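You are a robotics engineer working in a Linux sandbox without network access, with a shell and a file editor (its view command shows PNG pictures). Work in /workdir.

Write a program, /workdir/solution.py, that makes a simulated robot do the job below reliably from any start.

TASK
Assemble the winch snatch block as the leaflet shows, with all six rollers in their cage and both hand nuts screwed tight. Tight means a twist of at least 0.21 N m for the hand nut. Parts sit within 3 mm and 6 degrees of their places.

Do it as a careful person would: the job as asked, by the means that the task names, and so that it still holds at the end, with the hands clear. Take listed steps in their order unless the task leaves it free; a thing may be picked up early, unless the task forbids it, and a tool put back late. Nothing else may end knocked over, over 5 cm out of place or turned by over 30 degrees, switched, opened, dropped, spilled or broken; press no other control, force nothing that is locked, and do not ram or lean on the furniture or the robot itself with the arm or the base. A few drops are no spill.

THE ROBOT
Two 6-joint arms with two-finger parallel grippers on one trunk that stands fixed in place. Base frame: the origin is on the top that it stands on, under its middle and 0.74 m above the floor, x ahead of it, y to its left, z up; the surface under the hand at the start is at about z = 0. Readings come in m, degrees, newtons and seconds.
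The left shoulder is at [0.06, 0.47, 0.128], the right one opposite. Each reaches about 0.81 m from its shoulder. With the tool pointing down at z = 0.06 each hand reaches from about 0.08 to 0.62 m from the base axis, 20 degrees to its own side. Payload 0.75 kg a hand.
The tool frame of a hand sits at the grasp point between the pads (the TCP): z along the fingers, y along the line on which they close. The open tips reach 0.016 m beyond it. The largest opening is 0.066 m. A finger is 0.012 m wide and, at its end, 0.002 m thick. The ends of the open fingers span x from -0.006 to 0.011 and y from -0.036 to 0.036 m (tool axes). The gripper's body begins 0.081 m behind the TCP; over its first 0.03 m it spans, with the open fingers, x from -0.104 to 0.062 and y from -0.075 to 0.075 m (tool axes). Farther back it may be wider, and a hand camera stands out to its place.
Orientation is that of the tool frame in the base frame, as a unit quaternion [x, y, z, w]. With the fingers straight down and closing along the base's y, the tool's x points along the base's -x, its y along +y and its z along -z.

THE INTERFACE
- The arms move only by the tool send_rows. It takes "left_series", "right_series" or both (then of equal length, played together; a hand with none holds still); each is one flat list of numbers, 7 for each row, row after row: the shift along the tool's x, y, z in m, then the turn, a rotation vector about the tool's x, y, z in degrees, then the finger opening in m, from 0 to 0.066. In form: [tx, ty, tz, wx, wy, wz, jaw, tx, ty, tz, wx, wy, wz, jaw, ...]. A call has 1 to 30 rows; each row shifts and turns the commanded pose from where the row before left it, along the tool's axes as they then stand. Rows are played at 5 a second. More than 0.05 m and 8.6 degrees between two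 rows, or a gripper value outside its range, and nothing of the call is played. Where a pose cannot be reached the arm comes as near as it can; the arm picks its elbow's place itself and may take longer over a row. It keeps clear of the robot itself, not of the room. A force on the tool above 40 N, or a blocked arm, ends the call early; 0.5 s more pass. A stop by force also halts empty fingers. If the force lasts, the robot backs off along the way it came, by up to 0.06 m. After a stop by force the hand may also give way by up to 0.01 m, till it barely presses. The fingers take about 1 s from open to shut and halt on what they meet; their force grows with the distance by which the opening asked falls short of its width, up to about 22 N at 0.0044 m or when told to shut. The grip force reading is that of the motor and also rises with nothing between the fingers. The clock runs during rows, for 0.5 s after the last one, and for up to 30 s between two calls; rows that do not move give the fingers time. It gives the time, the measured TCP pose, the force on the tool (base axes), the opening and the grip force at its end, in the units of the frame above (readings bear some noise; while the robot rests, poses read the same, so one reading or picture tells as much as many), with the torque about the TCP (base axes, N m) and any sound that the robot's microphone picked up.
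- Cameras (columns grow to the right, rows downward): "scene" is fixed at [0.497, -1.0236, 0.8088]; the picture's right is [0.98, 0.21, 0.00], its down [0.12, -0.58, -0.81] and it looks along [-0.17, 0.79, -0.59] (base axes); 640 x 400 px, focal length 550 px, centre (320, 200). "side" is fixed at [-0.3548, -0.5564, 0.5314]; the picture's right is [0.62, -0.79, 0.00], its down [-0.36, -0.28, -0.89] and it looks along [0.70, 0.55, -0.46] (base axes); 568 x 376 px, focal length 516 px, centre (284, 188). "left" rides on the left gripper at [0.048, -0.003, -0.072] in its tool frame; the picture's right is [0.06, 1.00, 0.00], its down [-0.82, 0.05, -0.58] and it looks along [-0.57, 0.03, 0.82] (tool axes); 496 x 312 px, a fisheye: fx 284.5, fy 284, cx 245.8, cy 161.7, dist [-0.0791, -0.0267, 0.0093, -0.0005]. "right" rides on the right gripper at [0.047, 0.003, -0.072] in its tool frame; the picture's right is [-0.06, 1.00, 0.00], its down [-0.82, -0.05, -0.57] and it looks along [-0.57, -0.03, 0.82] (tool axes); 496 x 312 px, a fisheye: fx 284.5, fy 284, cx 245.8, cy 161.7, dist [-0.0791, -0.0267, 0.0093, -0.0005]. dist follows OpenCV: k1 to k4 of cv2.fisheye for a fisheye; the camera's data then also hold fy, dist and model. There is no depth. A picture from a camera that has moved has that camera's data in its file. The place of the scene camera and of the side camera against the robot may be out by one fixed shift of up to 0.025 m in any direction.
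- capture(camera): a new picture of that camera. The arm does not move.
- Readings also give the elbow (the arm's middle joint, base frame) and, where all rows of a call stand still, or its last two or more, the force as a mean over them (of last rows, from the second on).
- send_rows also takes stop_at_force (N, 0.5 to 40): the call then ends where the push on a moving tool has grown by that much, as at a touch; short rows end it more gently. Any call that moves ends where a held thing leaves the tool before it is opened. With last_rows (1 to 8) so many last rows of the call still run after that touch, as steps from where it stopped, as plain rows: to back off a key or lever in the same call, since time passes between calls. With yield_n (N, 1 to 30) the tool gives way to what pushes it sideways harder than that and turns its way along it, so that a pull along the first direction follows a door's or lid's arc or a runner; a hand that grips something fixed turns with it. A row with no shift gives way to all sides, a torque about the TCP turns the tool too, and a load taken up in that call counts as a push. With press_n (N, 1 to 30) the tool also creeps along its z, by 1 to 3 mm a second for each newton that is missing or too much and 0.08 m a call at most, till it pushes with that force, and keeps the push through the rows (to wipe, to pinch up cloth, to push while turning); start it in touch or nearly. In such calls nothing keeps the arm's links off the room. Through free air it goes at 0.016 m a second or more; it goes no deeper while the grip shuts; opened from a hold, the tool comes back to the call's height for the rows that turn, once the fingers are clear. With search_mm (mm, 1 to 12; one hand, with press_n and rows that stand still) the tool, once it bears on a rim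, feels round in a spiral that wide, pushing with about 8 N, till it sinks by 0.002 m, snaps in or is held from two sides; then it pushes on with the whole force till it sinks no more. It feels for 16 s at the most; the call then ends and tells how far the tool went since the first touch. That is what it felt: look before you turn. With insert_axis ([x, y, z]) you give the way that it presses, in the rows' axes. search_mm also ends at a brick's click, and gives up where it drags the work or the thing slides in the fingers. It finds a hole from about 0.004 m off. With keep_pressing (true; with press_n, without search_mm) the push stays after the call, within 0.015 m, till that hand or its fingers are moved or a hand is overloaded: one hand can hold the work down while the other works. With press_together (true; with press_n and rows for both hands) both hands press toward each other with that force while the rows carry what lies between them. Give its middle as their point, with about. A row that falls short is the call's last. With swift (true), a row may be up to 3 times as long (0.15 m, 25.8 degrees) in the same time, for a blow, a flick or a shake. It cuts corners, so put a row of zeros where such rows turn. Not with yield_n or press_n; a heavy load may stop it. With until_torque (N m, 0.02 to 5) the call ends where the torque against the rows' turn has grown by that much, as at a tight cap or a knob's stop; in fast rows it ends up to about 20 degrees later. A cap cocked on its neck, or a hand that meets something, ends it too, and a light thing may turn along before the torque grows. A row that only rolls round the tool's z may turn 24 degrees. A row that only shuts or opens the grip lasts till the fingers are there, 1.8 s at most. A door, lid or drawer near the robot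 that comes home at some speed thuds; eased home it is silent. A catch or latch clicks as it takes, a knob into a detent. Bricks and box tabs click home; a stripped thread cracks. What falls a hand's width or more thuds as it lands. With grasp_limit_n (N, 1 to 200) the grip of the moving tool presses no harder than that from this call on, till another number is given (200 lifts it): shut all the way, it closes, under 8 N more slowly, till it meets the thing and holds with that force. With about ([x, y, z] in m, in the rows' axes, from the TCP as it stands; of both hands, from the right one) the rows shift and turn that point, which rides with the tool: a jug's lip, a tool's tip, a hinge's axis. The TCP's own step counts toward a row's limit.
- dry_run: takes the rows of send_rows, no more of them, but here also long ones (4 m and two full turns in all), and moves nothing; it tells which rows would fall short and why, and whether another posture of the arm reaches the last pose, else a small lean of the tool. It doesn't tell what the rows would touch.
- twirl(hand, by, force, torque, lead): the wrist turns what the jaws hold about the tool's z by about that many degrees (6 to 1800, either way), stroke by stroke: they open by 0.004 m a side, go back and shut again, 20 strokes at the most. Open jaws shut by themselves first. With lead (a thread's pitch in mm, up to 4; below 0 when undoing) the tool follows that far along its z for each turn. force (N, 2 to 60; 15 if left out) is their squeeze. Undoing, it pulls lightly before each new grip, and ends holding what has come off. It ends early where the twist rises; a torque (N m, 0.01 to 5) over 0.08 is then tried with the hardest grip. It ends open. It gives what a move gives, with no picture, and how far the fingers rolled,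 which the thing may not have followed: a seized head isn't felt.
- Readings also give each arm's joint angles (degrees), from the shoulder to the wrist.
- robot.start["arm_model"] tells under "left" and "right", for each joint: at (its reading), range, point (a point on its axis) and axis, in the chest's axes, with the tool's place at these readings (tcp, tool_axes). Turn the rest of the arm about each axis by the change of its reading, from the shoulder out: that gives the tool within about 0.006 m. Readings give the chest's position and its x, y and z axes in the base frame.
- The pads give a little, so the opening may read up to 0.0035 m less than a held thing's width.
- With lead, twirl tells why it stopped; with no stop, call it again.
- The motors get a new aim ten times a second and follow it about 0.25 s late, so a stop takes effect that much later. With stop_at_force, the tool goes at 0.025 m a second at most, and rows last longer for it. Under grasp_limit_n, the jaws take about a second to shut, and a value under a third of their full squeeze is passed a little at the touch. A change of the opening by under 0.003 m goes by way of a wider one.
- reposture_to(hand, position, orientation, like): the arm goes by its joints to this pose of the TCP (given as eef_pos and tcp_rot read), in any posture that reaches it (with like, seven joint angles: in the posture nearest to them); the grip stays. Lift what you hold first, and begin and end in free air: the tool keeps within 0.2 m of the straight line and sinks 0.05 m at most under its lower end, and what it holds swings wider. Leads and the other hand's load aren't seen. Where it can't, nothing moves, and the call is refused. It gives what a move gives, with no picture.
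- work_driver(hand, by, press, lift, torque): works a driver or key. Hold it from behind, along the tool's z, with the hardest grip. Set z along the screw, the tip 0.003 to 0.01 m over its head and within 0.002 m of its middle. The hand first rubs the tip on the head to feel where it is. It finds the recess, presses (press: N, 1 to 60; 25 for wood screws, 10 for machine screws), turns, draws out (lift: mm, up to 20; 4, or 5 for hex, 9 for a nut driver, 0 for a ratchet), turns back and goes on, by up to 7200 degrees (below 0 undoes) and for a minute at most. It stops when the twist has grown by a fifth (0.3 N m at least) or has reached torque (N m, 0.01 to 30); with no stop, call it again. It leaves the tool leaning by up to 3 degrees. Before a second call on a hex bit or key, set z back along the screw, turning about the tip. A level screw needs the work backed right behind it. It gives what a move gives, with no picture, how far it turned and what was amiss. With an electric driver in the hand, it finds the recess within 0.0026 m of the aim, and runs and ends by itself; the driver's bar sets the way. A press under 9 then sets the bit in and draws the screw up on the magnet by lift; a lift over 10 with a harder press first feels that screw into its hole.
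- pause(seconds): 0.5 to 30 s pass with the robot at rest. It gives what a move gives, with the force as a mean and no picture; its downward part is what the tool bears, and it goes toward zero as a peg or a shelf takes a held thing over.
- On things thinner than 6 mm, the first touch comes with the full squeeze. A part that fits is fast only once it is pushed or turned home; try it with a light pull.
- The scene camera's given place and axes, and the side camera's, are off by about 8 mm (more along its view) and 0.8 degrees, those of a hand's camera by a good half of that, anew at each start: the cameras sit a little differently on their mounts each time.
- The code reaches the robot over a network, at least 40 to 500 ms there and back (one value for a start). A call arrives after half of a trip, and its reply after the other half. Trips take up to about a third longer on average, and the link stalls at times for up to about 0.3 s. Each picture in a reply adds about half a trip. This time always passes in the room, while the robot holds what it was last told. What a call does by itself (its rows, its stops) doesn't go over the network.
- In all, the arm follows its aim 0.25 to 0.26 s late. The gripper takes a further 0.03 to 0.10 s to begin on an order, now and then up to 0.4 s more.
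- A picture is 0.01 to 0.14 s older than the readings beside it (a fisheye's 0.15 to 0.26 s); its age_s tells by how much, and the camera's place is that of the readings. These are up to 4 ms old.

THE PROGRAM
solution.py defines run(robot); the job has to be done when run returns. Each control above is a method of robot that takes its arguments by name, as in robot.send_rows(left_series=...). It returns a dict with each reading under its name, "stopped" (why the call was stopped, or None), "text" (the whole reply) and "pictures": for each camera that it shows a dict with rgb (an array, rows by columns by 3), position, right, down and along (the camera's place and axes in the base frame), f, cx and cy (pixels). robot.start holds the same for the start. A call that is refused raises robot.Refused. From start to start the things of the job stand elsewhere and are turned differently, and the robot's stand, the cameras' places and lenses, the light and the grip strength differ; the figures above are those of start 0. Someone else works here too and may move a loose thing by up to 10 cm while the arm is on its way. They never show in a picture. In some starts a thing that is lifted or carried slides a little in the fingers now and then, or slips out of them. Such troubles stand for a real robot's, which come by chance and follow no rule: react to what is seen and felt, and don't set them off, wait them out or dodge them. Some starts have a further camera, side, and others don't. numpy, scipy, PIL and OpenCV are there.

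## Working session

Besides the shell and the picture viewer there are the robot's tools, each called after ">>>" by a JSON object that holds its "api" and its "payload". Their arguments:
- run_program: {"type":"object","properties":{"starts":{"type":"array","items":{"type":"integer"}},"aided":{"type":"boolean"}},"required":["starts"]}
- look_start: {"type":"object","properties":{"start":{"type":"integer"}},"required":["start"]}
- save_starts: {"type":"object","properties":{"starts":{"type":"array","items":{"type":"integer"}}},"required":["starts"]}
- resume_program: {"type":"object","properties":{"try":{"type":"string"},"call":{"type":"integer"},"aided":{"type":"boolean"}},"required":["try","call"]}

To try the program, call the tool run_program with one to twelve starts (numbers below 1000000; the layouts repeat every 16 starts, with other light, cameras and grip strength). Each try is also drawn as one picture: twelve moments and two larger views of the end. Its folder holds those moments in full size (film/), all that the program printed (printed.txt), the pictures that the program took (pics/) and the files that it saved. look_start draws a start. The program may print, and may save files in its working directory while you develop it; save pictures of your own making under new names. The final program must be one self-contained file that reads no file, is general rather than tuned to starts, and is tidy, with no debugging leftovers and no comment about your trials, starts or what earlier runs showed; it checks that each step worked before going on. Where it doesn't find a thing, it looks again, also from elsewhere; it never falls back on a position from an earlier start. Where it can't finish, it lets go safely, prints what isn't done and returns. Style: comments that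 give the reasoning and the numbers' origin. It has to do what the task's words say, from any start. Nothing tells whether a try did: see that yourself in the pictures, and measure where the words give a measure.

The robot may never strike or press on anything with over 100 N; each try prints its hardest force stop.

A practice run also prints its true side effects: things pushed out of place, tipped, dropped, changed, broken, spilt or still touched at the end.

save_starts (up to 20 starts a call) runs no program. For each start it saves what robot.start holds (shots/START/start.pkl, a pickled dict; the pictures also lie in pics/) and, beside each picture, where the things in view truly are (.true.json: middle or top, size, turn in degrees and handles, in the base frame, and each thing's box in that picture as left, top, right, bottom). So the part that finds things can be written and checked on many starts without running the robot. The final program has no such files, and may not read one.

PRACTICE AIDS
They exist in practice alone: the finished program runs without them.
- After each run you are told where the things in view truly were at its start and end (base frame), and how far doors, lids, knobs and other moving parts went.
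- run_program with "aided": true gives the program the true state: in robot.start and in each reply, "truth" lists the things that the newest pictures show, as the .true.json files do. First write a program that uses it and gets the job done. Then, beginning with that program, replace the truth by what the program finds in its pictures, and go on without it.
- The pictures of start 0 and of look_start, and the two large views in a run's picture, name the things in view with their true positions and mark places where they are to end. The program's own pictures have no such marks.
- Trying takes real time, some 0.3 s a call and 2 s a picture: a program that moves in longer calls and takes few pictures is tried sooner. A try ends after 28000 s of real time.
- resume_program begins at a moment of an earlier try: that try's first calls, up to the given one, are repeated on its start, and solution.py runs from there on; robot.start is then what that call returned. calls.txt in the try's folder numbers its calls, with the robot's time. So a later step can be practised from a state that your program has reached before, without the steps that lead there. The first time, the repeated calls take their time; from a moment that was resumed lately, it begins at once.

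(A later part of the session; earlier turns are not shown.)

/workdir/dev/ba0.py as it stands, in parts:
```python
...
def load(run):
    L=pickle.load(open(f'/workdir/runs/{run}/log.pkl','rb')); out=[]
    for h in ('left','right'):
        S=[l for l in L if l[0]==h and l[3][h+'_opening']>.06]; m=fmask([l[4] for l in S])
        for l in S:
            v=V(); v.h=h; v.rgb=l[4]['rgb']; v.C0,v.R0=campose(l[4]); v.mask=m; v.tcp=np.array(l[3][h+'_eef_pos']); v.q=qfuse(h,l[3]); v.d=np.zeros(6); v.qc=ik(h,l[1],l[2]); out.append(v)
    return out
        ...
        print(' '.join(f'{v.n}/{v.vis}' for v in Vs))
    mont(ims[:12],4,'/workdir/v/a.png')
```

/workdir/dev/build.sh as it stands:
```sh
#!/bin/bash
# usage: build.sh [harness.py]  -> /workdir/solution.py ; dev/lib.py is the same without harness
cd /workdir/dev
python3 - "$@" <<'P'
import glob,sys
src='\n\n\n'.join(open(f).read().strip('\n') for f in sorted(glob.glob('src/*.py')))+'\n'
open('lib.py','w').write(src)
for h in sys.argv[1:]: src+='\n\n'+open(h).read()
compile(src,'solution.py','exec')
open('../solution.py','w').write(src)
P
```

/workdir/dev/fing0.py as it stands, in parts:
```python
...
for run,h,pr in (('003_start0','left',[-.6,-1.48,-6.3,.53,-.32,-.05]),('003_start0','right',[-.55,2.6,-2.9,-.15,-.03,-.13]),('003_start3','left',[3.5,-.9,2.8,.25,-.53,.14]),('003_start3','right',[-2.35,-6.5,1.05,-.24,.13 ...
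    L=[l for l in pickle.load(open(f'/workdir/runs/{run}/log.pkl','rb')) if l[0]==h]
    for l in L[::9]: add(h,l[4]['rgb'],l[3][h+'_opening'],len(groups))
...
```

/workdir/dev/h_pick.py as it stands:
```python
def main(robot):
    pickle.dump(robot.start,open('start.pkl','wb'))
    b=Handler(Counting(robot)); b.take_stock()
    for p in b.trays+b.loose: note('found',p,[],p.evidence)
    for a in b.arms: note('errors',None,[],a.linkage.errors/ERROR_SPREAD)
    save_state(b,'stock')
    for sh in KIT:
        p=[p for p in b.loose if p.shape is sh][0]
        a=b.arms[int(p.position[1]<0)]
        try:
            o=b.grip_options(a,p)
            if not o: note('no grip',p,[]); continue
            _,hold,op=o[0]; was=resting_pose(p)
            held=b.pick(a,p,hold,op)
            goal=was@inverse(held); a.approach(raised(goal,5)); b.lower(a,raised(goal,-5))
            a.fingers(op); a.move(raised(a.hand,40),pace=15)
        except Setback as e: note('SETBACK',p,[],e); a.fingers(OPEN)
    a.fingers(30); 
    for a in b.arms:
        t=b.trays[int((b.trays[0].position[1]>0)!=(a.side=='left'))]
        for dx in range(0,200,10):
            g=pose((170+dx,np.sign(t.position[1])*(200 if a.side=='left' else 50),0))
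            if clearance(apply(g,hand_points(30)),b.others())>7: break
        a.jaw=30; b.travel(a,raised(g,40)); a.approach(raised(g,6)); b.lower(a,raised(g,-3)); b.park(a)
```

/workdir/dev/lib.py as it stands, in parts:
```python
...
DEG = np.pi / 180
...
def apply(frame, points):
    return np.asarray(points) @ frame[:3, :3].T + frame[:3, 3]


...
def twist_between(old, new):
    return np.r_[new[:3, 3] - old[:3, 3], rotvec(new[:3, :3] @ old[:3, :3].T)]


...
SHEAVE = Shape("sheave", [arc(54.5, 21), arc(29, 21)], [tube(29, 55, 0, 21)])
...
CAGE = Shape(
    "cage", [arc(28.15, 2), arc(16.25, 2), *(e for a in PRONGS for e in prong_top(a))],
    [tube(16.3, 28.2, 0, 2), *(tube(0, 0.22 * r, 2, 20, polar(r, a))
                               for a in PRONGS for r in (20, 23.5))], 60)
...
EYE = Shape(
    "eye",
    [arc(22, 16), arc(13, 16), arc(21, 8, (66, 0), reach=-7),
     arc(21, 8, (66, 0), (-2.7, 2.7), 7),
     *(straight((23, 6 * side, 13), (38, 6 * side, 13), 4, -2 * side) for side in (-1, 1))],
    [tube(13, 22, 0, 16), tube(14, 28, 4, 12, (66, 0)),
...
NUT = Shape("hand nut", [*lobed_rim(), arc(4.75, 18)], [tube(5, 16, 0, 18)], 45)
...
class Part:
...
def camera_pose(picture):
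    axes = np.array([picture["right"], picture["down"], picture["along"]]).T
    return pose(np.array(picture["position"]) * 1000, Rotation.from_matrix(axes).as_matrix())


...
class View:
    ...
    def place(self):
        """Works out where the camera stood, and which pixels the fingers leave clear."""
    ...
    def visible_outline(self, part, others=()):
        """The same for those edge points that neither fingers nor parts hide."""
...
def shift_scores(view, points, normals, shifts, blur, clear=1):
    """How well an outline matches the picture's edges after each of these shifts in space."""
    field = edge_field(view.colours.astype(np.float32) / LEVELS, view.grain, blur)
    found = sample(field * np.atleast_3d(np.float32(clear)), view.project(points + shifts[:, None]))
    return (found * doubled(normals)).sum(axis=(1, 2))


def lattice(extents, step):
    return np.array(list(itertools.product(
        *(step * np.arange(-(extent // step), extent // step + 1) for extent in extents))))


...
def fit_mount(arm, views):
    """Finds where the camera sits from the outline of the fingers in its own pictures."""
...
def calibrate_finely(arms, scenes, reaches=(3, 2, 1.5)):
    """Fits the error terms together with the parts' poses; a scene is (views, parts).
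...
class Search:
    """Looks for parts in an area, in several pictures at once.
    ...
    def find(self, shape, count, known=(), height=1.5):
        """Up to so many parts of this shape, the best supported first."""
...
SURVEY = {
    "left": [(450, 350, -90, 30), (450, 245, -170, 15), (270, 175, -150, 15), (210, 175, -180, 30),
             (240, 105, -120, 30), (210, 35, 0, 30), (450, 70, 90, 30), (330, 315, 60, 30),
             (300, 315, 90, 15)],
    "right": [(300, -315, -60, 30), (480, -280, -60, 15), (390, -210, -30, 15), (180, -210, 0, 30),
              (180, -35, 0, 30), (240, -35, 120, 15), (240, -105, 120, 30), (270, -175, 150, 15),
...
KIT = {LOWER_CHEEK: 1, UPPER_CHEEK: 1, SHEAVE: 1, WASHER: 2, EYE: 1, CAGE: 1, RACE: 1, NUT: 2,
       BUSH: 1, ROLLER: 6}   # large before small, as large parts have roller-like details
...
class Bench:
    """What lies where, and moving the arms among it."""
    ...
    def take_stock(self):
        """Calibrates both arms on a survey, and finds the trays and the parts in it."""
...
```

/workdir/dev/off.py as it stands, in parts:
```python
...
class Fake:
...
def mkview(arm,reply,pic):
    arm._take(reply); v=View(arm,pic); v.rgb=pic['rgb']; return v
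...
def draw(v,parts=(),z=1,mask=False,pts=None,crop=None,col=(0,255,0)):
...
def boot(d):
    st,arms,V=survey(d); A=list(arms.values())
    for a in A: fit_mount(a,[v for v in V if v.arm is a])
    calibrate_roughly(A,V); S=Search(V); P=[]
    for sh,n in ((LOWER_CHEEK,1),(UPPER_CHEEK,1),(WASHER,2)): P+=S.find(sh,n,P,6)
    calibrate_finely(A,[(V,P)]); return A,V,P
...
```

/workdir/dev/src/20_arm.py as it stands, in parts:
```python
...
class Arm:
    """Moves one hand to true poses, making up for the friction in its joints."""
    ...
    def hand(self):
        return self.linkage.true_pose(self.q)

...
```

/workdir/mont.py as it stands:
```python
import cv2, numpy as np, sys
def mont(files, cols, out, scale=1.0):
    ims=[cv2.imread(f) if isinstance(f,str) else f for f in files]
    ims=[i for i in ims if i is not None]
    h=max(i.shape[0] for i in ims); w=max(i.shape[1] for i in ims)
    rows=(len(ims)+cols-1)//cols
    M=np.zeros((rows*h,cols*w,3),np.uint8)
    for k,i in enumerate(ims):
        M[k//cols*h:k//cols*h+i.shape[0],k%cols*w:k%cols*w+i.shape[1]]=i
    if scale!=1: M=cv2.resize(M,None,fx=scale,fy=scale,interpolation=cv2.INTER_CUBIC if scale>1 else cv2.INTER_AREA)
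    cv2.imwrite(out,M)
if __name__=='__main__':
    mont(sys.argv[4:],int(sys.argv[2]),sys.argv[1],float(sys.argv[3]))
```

>>> {"api": "run_program", "payload": {"starts": [0,1]}}

```text
start 0: the program ran to its end; ended at 75 s after 44 calls; force stops 0; side effects: none; picture: runs/009_start0/film.png
truly, at the start (base frame, m): lower cheek middle [0.198, 0.082, 0.031], turned -149.0 degrees; thrust washer middle [0.333, -0.133, 0.014], turned -90.0 degrees; thrust washer middle [0.333, -0.211, 0.014], turned -90.0 degrees; inner race middle [0.492, -0.219, 0.015], turned 173.0 degrees; rope sheave middle [0.303, 0.397, 0.015], turned -90.0 degrees; roller cage middle [0.421, 0.131, 0.01], turned 149.0 degrees; steel roller middle [0.456, -0.124, 0.014], turned -21.0 degrees; steel roller middle [0.321, -0.062, 0.01], turned -143.0 degrees; steel roller middle [0.322, -0.307, 0.014], turned 67.0 degrees; steel roller middle [0.196, -0.268, 0.01], turned -83.0 degrees; steel roller middle [0.222, -0.065, 0.01], turned -144.0 degrees; steel roller middle [0.299, -0.36, 0.01], turned -139.0 degrees; spacer bush middle [0.134, -0.269, 0.015], turned -171.0 degrees; anchor eye middle [0.12, -0.16, 0.008], turned -143.0 degrees; upper cheek middle [0.437, 0.354, 0.024], turned -90.0 degrees; hand nut middle [0.57, -0.202, 0.009], turned 167.0 degrees
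truly, at the end (base frame, m): lower cheek middle [0.198, 0.082, 0.031], turned -149.0 degrees; thrust washer middle [0.333, -0.133, 0.014], turned -90.0 degrees; thrust washer middle [0.333, -0.211, 0.014], turned -90.0 degrees; inner race middle [0.492, -0.219, 0.015], turned 173.0 degrees; rope sheave middle [0.303, 0.397, 0.015], turned -90.0 degrees; roller cage middle [0.421, 0.131, 0.01], turned 149.0 degrees; steel roller middle [0.456, -0.124, 0.014], turned -21.0 degrees; steel roller middle [0.321, -0.062, 0.01], turned -143.0 degrees; steel roller middle [0.322, -0.307, 0.014], turned 67.0 degrees; steel roller middle [0.196, -0.268, 0.01], turned -83.0 degrees; steel roller middle [0.222, -0.065, 0.01], turned -144.0 degrees; steel roller middle [0.299, -0.36, 0.01], turned -139.0 degrees; spacer bush middle [0.134, -0.269, 0.015], turned -171.0 degrees; anchor eye middle [0.12, -0.16, 0.008], turned -143.0 degrees; upper cheek middle [0.437, 0.354, 0.024], turned -90.0 degrees; hand nut middle [0.57, -0.202, 0.009], turned 167.0 degrees
HARNESS CAUGHT AttributeError: 'Shape' object has no attribute 'shape'

start 1: the program ran to its end; ended at 73 s after 44 calls; force stops 0; side effects: none; picture: runs/009_start1/film.png
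truly, at the start (base frame, m): lower cheek middle [0.242, 0.11, 0.031], turned 14.0 degrees; thrust washer middle [0.333, -0.133, 0.014], turned -90.0 degrees; thrust washer middle [0.333, -0.211, 0.014], turned -90.0 degrees; inner race middle [0.625, -0.188, 0.011], turned 90.0 degrees; rope sheave middle [0.3, 0.401, 0.015], turned -91.0 degrees; roller cage middle [0.445, 0.144, 0.01], turned -150.0 degrees; steel roller middle [0.493, -0.127, 0.014], turned -105.0 degrees; steel roller middle [0.404, -0.247, 0.014], turned 69.0 degrees; steel roller middle [0.179, -0.279, 0.01], turned 33.0 degrees; steel roller middle [0.456, -0.004, 0.01], turned -126.0 degrees; steel roller middle [0.303, -0.057, 0.01], turned -43.0 degrees; steel roller middle [0.187, -0.369, 0.01], turned 76.0 degrees; spacer bush middle [0.628, -0.258, 0.015], turned 166.0 degrees; anchor eye middle [0.469, -0.206, 0.012], turned -90.0 degrees; upper cheek middle [0.434, 0.357, 0.024], turned -91.0 degrees; hand nut middle [0.442, 0.048, 0.009], turned 16.0 degrees
truly, at the end (base frame, m): lower cheek middle [0.242, 0.11, 0.031], turned 14.0 degrees; thrust washer middle [0.333, -0.133, 0.014], turned -90.0 degrees; thrust washer middle [0.333, -0.211, 0.014], turned -90.0 degrees; inner race middle [0.625, -0.188, 0.011], turned 90.0 degrees; rope sheave middle [0.3, 0.401, 0.015], turned -91.0 degrees; roller cage middle [0.445, 0.144, 0.01], turned -150.0 degrees; steel roller middle [0.493, -0.127, 0.014], turned -105.0 degrees; steel roller middle [0.404, -0.247, 0.014], turned 69.0 degrees; steel roller middle [0.179, -0.279, 0.01], turned 33.0 degrees; steel roller middle [0.456, -0.004, 0.01], turned -126.0 degrees; steel roller middle [0.303, -0.057, 0.01], turned -43.0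 degrees; steel roller middle [0.187, -0.369, 0.01], turned 76.0 degrees; spacer bush middle [0.628, -0.258, 0.015], turned 166.0 degrees; anchor eye middle [0.469, -0.206, 0.012], turned -90.0 degrees; upper cheek middle [0.434, 0.357, 0.024], turned -91.0 degrees; hand nut middle [0.442, 0.048, 0.009], turned 16.0 degrees
HARNESS CAUGHT AttributeError: 'Shape' object has no attribute 'shape'
```

```bash
cd /workdir; tail -8 runs/009_start0/log.txt | cut -c1-200; cat >> dev/off.py <<'E'
def loadview(d,n,arms=None,raw=False):
    r=pickle.load(open(f'{d}/view{n:03d}.pkl','rb')); pic=dict(r['pic'],rgb=cv2.imdecode(r['png'],1)[...,::-1])
    if arms is None:
        a=Arm(Fake(ST0),r['side'])
    else: a=arms[r['side']]
    if not raw: a.linkage.errors=r['errors']; a.mount=r['mount']
    v=mkview(a,r['reply'],pic); v.n=n; return v
ST0=pickle.load(open('/workdir/shots/0/start.pkl','rb'))
SHAPES={v.name:v for v in vars(lib).values() if isinstance(v,Shape)}
def restock(d,cls=None):
    b=(cls or Bench)(Fake(pickle.load(open(d+'/start.pkl','rb')))); arms={a.side:a for a in b.arms}
    V=[loadview(d,n,arms,True) for n in range(sum(map(len,SURVEY.values())))]; b.survey=lambda:V; b.take_stock(); return b,V
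E
cat > dev/pics.py <<'E'
# usage: pics.py rundir size zoom view[:note] ...   crops round the noted part with the noted poses drawn
from off import *
d=glob.glob('/workdir/runs/'+sys.argv[1])[0]; size,z=int(sys.argv[2]),int(sys.argv[3]); N=pickle.load(open(d+'/notes.pkl','rb')); ims=[]
args=[]
for a in sys.argv[4:]: args+=[a] if a[0].isdigit() else [f'{n[2][-1]}:{a}' for n in N if n[1]==a]
for a in args:
    n,_,w=a.partition(':'); n=int(n); v=loadview(d,n); m=[x for x in N if n in x[2] and w in x[1]]
    P=[Part(SHAPES[k],f) for k,f in m[-1][3]] if m else []
    c=apply(P[0].pose,(0,0,P[0].shape.height*.7)) if P else v.hand[:3,3]
    im=draw(v,P,z,crop=(c,size) if size else None); cv2.putText(im,f'{n} {m[-1][1] if m else ""}',(2,12),0,.45,(255,255,0)); ims.append(im)
mont(ims,max(1,min(len(ims),1600//ims[0].shape[1])),'/workdir/v/a.png')
E
```

```text
            ~~~~~~~~~~~~~^^^^^^^^^^^^
  File "solution.py", line 243, in distance
    return self.shape.distance(local[..., 0], local[..., 1], local[..., 2])
           ~~~~~~~~~~~~~~~~~~~^^^^^^^^^^^^^^^^^^^^^^^^^^^^^^^^^^^^^^^^^^^^^
  File "solution.py", line 171, in distance
    for cx, cy, inner, outer, bottom, top in self.shape.tubes.tolist():
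                                             ^^^^^^^^^^
AttributeError: 'Shape' object has no attribute 'shape'
```

```bash
cd /workdir; sed -i 's/in self.shape.tubes.tolist()/in self.tubes.tolist()/' dev/src/15_shapes.py; dev/build.sh h_base.py h_pick.py
cat > dev/mock.py <<'E'
# smoke test: runs solution.py against an ideal robot that replays a recorded survey; later fits are faked
import sys,os,pickle,runpy,shutil,glob,numpy as np,cv2
from scipy.spatial.transform import Rotation as Ro
d='/workdir/runs/'+sys.argv[1]; shutil.rmtree('/tmp/mock',ignore_errors=True); os.makedirs('/tmp/mock'); os.chdir('/tmp/mock')
G={'__name__':'sol'}; exec(compile(open('/workdir/solution.py').read(),'/workdir/solution.py','exec'),G)
class R:
    class Refused(Exception): pass
    def __init__(s): s.start=pickle.load(open(d+'/start.pkl','rb')); s.s={k:v for k,v in s.start.items() if k!='pictures'}; s.n=0
    def send_rows(s,**k):
        for h in('left','right'):
            for r in np.reshape(k.get(h+'_series',[]),(-1,7)):
                q=Ro.from_quat(s.s[h+'_tcp_rot']); s.s[h+'_eef_pos']=s.s[h+'_eef_pos']+q.apply(r[:3]); s.s[h+'_tcp_rot']=(q*Ro.from_rotvec(r[3:6],degrees=True)).as_quat(); s.s[h+'_opening']=max(r[6],W[0]/1000)
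        return dict(s.s,stopped=None,text='')
    def dry_run(s,**k): return dict(text='')
    def pause(s,**k): return dict(s.s,stopped=None,text='')
    def twirl(s,**k): return dict(s.s,stopped=None,text='')
    def capture(s,camera):
        r=pickle.load(open(f'{d}/view{min(s.n,20):03d}.pkl','rb')); s.n+=1
        return dict(pictures={camera:dict(r['pic'],rgb=cv2.imdecode(r['png'],1)[...,::-1])})
r=R(); W=[0]; rf=G['refine']
def refine(part,*a,**k):
    p=part.pose; rf(part,*a,**k)
    if r.n>21:
        part.pose=p; part.support=.7
        if part.shape in G['GRIPS']: W[0]=G['GRIPS'][part.shape][0]-1
    return part.support
G['refine']=refine
for nm in('locate','calibrate_finely'):
    def mk(f): return lambda *a,**k: f(*a,**k) if r.n<=21 else None
    G[nm]=mk(G[nm])
G['run'](r)
E
for s in 0 1; do time ./py dev/mock.py 009_start$s; grep -E "found|errors|no grip|SETB|STATE|Error" /tmp/mock/log.txt; done; tail -5 /tmp/mock/log.txt
```

```text
c44 found tray s0.57 [378.1 342.8 -0.9][0.1 0.2 -0.8] 0.44
c44 found tray s0.48 [377.2 -214.3 -1.6][-0.5 -0.2 179.5] 0.40
c44 found lower cheek s0.46 [230.2 95.3 -0.3][0.0 0.3 -149.7] 0.40
c44 found upper cheek s0.48 [445.3 377.8 12.5][0.0 -0.0 -90.2] 0.36
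c44 found sheave s0.41 [310.2 391.9 1.7][0.0 0.1 0.2] 0.31
c44 found washer s0.69 [331.7 -218.8 12.2][-0.0 0.0 -0.0] 0.57
c44 found washer s0.35 [332.6 -139.4 9.3][0.0 -0.0 0.0] 0.31
c44 found eye s0.43 [147.6 -146.4 2.7][-0.1 0.1 -142.0] 0.36
c44 found cage s0.16 [494.2 -227.0 2.6][0.0 0.0 44.1] 0.13
c44 found inner race s0.45 [691.7 -21.4 4.3][-0.0 -0.0 0.0] 0.23
c44 found hand nut s0.65 [386.8 -385.1 -4.2][0.0 -0.0 37.3] 0.52
c44 found hand nut s0.34 [567.1 -214.6 -1.9][-0.0 0.0 9.0] 0.27
c44 found bush s0.32 [133.0 -278.9 4.7][0.0 0.0 0.0] 0.26
c44 found roller s0.49 [458.0 -129.9 0.3][0.0 -0.0 0.0] 0.42
c44 found roller s0.47 [320.3 -315.9 2.6][-0.0 0.0 0.0] 0.41
c44 found roller s0.39 [194.2 -275.7 0.6][-0.0 -0.0 0.0] 0.33
c44 found roller s0.35 [415.1 141.7 4.5][-0.0 0.0 0.0] 0.29
c44 found roller s0.32 [297.0 -367.9 -2.4][-0.0 -0.0 -0.0] 0.27
c44 found roller s0.38 [611.5 -55.8 -0.2][-0.0 -0.0 -0.0] 0.25
c44 errors [0.1 0.2 -0.3 -1.1 0.1 -1.0 2.5 -0.3 -0.0 0.1 0.6 -1.2 -1.2 -1.0 -0.3 -2.1 -0.9 0.2]
c44 errors [0.8 0.4 0.2 -1.3 -1.2 -0.4 0.9 -0.1 0.9 -0.4 -0.6 1.2 -1.1 -0.7 -0.0 1.4 -0.3 0.1]
c44 STATE stock cpu 28
c170 no grip inner race s0.45 [691.7 -21.4 4.3][-0.0 -0.0 0.0] 
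c44 found tray s0.63 [368.8 362.3 -0.1][0.3 0.1 179.4] 0.51
c44 found tray s0.38 [374.9 -201.9 1.7][-0.3 0.2 0.6] 0.32
c44 found lower cheek s0.44 [202.4 105.9 0.1][0.0 0.1 13.6] 0.38
c44 found upper cheek s0.54 [431.7 393.5 12.2][0.1 0.0 -90.8] 0.42
c44 found sheave s0.60 [298.2 407.5 5.5][-0.0 0.0 0.0] 0.48
c44 found washer s0.31 [330.0 -209.4 15.3][0.0 0.0 -0.0] 0.27
c44 found washer s0.27 [327.4 -133.7 12.8][0.0 -0.0 0.0] 0.24
c44 found eye s0.28 [475.0 -164.5 -1.6][0.0 0.0 -89.4] 0.24
c44 found cage s0.11 [360.1 -42.0 0.1][-0.0 -0.0 27.8] 0.10
c44 found inner race s0.35 [613.6 -180.6 3.5][-0.0 0.0 -0.0] 0.24
c44 found hand nut s0.25 [656.9 -254.9 -0.0][-0.0 0.0 3.5] 0.17
c44 found hand nut s0.17 [268.6 -259.2 1.7][0.0 -0.0 30.5] 0.15
c44 found bush s0.27 [636.0 -253.8 3.8][0.0 0.0 -0.0] 0.17
c44 found roller s0.47 [621.1 -43.7 0.7][-0.0 -0.0 0.0] 0.33
c44 found roller s0.39 [424.5 138.9 5.8][-0.0 -0.0 0.0] 0.31
c44 found roller s0.38 [432.7 169.1 4.5][0.0 -0.0 0.0] 0.31
c44 found roller s0.33 [442.9 54.6 1.1][-0.0 0.0 0.0] 0.30
c44 found roller s0.30 [302.8 -52.2 0.2][-0.0 -0.0 0.0] 0.27
c44 found roller s0.32 [458.6 156.6 4.9][0.0 -0.0 0.0] 0.27
c44 errors [-0.9 -0.4 -0.3 1.1 -0.3 1.0 2.7 -0.3 -0.5 0.2 0.2 -0.3 -1.9 -1.3 -0.5 -0.7 -1.0 -0.3]
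c44 errors [1.2 -0.1 0.5 0.3 0.1 -1.1 -0.8 0.5 0.2 -0.0 -0.2 0.3 -0.1 0.1 -0.3 -0.0 -0.2 0.3]
c44 STATE stock cpu 27
c130 no grip eye s0.28 [475.0 -164.5 -1.6][0.0 0.0 -89.4] 
c171 no grip hand nut s0.25 [656.9 -254.9 -0.0][-0.0 0.0 3.5] 
c191 no grip roller s0.47 [621.1 -43.7 0.7][-0.0 -0.0 0.0] 
c191 no grip roller s0.47 [621.1 -43.7 0.7][-0.0 -0.0 0.0] 
c198 lower 6 [0.1 0.1 -3.1] 0.00 [0.3 -0.2 0.1]
c199 lower 3.31 [0.2 0.1 0.2] 0.00 [0.3 -0.2 0.1]
c205 lower 6 [-0.1 -0.1 -3.1] 0.05 [0.1 0.2 0.2]
c206 lower 3.27 [-0.1 -0.1 0.2] 0.07 [0.1 0.2 0.2]
real	0m28.579s
user	0m28.814s
sys	0m1.451s

real	0m26.757s
user	0m27.278s
sys	0m1.315s
```

```bash
cd /workdir; cat > /tmp/a.py <<'E'
from off import *
d='runs/009_start1'; b=Bench(Fake(pickle.load(open(d+'/start.pkl','rb')))); arms={a.side:a for a in b.arms}
V=[]
for n in range(21):
    v=loadview(d,n,arms,True); V.append(v); r=pickle.load(open(f'{d}/view{n:03d}.pkl','rb')); v.t=twist_between(v.arm.read@v.arm.mount,camera_pose(r['pic']))*[1,1,1,57,57,57]
A0,V0,P=boot('runs/006_start1'); S=Search(V0)
for sh in (SHEAVE,EYE,CAGE,NUT): P+=S.find(sh,KIT[sh],P)
calibrate_finely(A0,[(V0,P)])
for a,a0 in zip(b.arms,A0):
    fit_mount(a,[v for v in V if v.arm is a]); print(a.mount[:3,3],a0.mount[:3,3]); a.linkage.errors=a0.linkage.errors
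for v in V:
    v.place(); o=[v.visible_outline(p) for p in P]; pts=np.vstack([x[0] for x in o]); sh=lattice((12,12,0),.5)
    if len(pts)>20: sc=shift_scores(v,pts,np.vstack([x[2] for x in o]),sh,1.2,v.clear); print(v.n,v.t.round(1),(v.q/DEG).round(),sh[sc.argmax()][:2],round(sc.max()/len(pts),2))
E
./py /tmp/a.py
```

```text
[-48.73  -2.76  88.88] [-48.75  -2.77  88.87]
[-43.23   9.36  91.27] [-43.23   9.34  91.2 ]
0 [-1.5  0.9  0.1 -0.1 -0.1  0. ] [-30.  21.  76.  25. 100.  61.] [0.5 1. ] 0.93
1 [-0.5  1.6  0.1  0.1 -0.   0.1] [-35.  10.  86.  11.  74. 133.] [ 0.5 -0.5] 0.86
2 [-0.7  1.7 -0.1  0.  -0.1 -0. ] [-64.   2.  96.  15.  83.  85.] [ 1.  -0.5] 0.86
3 [-0.5  1.8  0.2  0.  -0.1 -0.1] [-83.  -9. 114.  31.  75.  89.] [ 1. -1.] 0.86
4 [-0.8  1.6 -0.   0.  -0.   0.1] [-75.  23.  69.  22. 108.  48.] [ 0. -1.] 0.82
5 [-0.3 -0.3 -0.   0.1  0.  -0. ] [-59.  33.  57. -26. 107. -63.] [1. 0.] 0.92
6 [ 0.5  0.7  0.1  0.  -0.  -0. ] [ -37.   28.   65.  -25.   72. -122.] [0.5 0. ] 0.79
7 [ 0.2  0.3  0.2  0.1 -0.1 -0. ] [-10.  -2. 106. -29.  88. -67.] [0.  0.5] 0.81
8 [ 0.3  1.  -0.  -0.  -0.2  0. ] [ -21.  -18.  117.  -15.   76. -108.] [0. 0.] 0.93
9 [ 0.2  0.7  0.5 -0.  -0.2  0. ] [ 11.  -8. 113.  29.  88.  67.] [0.  0.5] 0.94
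10 [ 0.3  0.8 -0.3 -0.  -0.1 -0. ] [17. 23. 66. 15. 94. 77.] [-0.5  1. ] 0.97
11 [-0.1  0.4 -0.  -0.  -0.1  0.1] [31. 19. 75. 13. 95. 62.] [0.5 0.5] 0.8
12 [-0.5 -0.2  0.  -0.1 -0.1 -0. ] [ 48.  -0. 103.  22.  97.  47.] [0. 1.] 0.98
13 [-0.3  0.2  0.1 -0.  -0.1  0. ] [ 62.  27.  63.  27. 103.  65.] [0.5 0.5] 0.93
14 [ 0.5 -1.1 -0.1 -0.  -0.1  0. ] [ 73.  34.  50. -12. 107. -49.] [0. 1.] 0.83
15 [ 0.7 -1.3  0.1  0.1 -0.1  0.1] [ 75.  26.  68. -22. 108. -48.] [0.5 0. ] 0.96
16 [ 1.1 -1.  -0.2  0.1 -0.1 -0. ] [ 64.   2.  97. -15.  84. -84.] [0. 0.] 0.87
17 [ 1.3 -0.6 -0.1  0.1 -0.1  0. ] [  60.   29.   59.  -27.   77. -117.] [0. 0.] 0.85
18 [ 0.3 -0.7 -0.2 -0.  -0.  -0. ] [ 38.  22.  70. -12.  99. -53.] [ 1.  -0.5] 0.88
19 [ 0.4 -1.3  0.1  0.1 -0.1  0. ] [ 32.  28.  61. -26. 106. -61.] [0.  1.5] 0.96
20 [ 0.5 -1.2  0.3  0.  -0.1  0.1] [ 41.  10.  91. -22. 100. -49.] [0. 1.] 0.96
```

```bash
cd /workdir; ls -la dev dev/src; wc -l dev/src/*
```

```text
dev:
total 121756
drwxr-xr-x 3 agent agent      4096 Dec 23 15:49 .
drwxr-xr-x 8 agent agent      4096 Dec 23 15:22 ..
-rw-r--r-- 1 agent agent       548 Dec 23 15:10 an_ctl.py
-rw-r--r-- 1 agent agent     11135 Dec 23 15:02 arm_jointff.py
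-rw-r--r-- 1 agent agent 124522422 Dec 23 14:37 ba0.pkl
-rw-r--r-- 1 agent agent      7477 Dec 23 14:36 ba0.py
-rw-r--r-- 1 agent agent      3373 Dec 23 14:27 base0.py
-rwxr-xr-x 1 agent agent       406 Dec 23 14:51 build.sh
-rw-r--r-- 1 agent agent      5326 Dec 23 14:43 fing0.py
-rw-r--r-- 1 agent agent      3290 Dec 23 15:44 h_base.py
-rw-r--r-- 1 agent agent      1683 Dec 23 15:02 h_ctl.py
-rw-r--r-- 1 agent agent      1197 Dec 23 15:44 h_pick.py
-rw-r--r-- 1 agent agent      1641 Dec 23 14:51 h_survey.py
-rw-r--r-- 1 agent agent      2578 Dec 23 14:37 kin0.py
-rw-r--r-- 1 agent agent     53913 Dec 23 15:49 lib.py
-rw-r--r-- 1 agent agent      1750 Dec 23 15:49 mock.py
-rw-r--r-- 1 agent agent      4977 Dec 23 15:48 off.py
-rw-r--r-- 1 agent agent       825 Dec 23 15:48 pics.py
-rw-r--r-- 1 agent agent       334 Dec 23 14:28 showlog.py
drwxr-xr-x 2 agent agent      4096 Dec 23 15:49 src
-rw-r--r-- 1 agent agent      1371 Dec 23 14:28 vis0.py

dev/src:
total 76
drwxr-xr-x 2 agent agent  4096 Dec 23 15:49 .
drwxr-xr-x 3 agent agent  4096 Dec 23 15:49 ..
-rw-r--r-- 1 agent agent   653 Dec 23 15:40 00_head.py
-rw-r--r-- 1 agent agent  1591 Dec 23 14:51 10_geom.py
-rw-r--r-- 1 agent agent  8279 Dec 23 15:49 15_shapes.py
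-rw-r--r-- 1 agent agent 11285 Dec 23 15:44 20_arm.py
-rw-r--r-- 1 agent agent  6893 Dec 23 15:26 30_view.py
-rw-r--r-- 1 agent agent 10628 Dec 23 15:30 40_fit.py
-rw-r--r-- 1 agent agent  3852 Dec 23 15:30 45_search.py
-rw-r--r-- 1 agent agent  3234 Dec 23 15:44 50_plan.py
-rw-r--r-- 1 agent agent  3967 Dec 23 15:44 60_bench.py
-rw-r--r-- 1 agent agent  3513 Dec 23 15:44 70_handle.py
   19 dev/src/00_head.py
   66 dev/src/10_geom.py
  177 dev/src/15_shapes.py
  229 dev/src/20_arm.py
  119 dev/src/30_view.py
  202 dev/src/40_fit.py
   73 dev/src/45_search.py
   65 dev/src/50_plan.py
   80 dev/src/60_bench.py
   74 dev/src/70_handle.py
 1104 total
```

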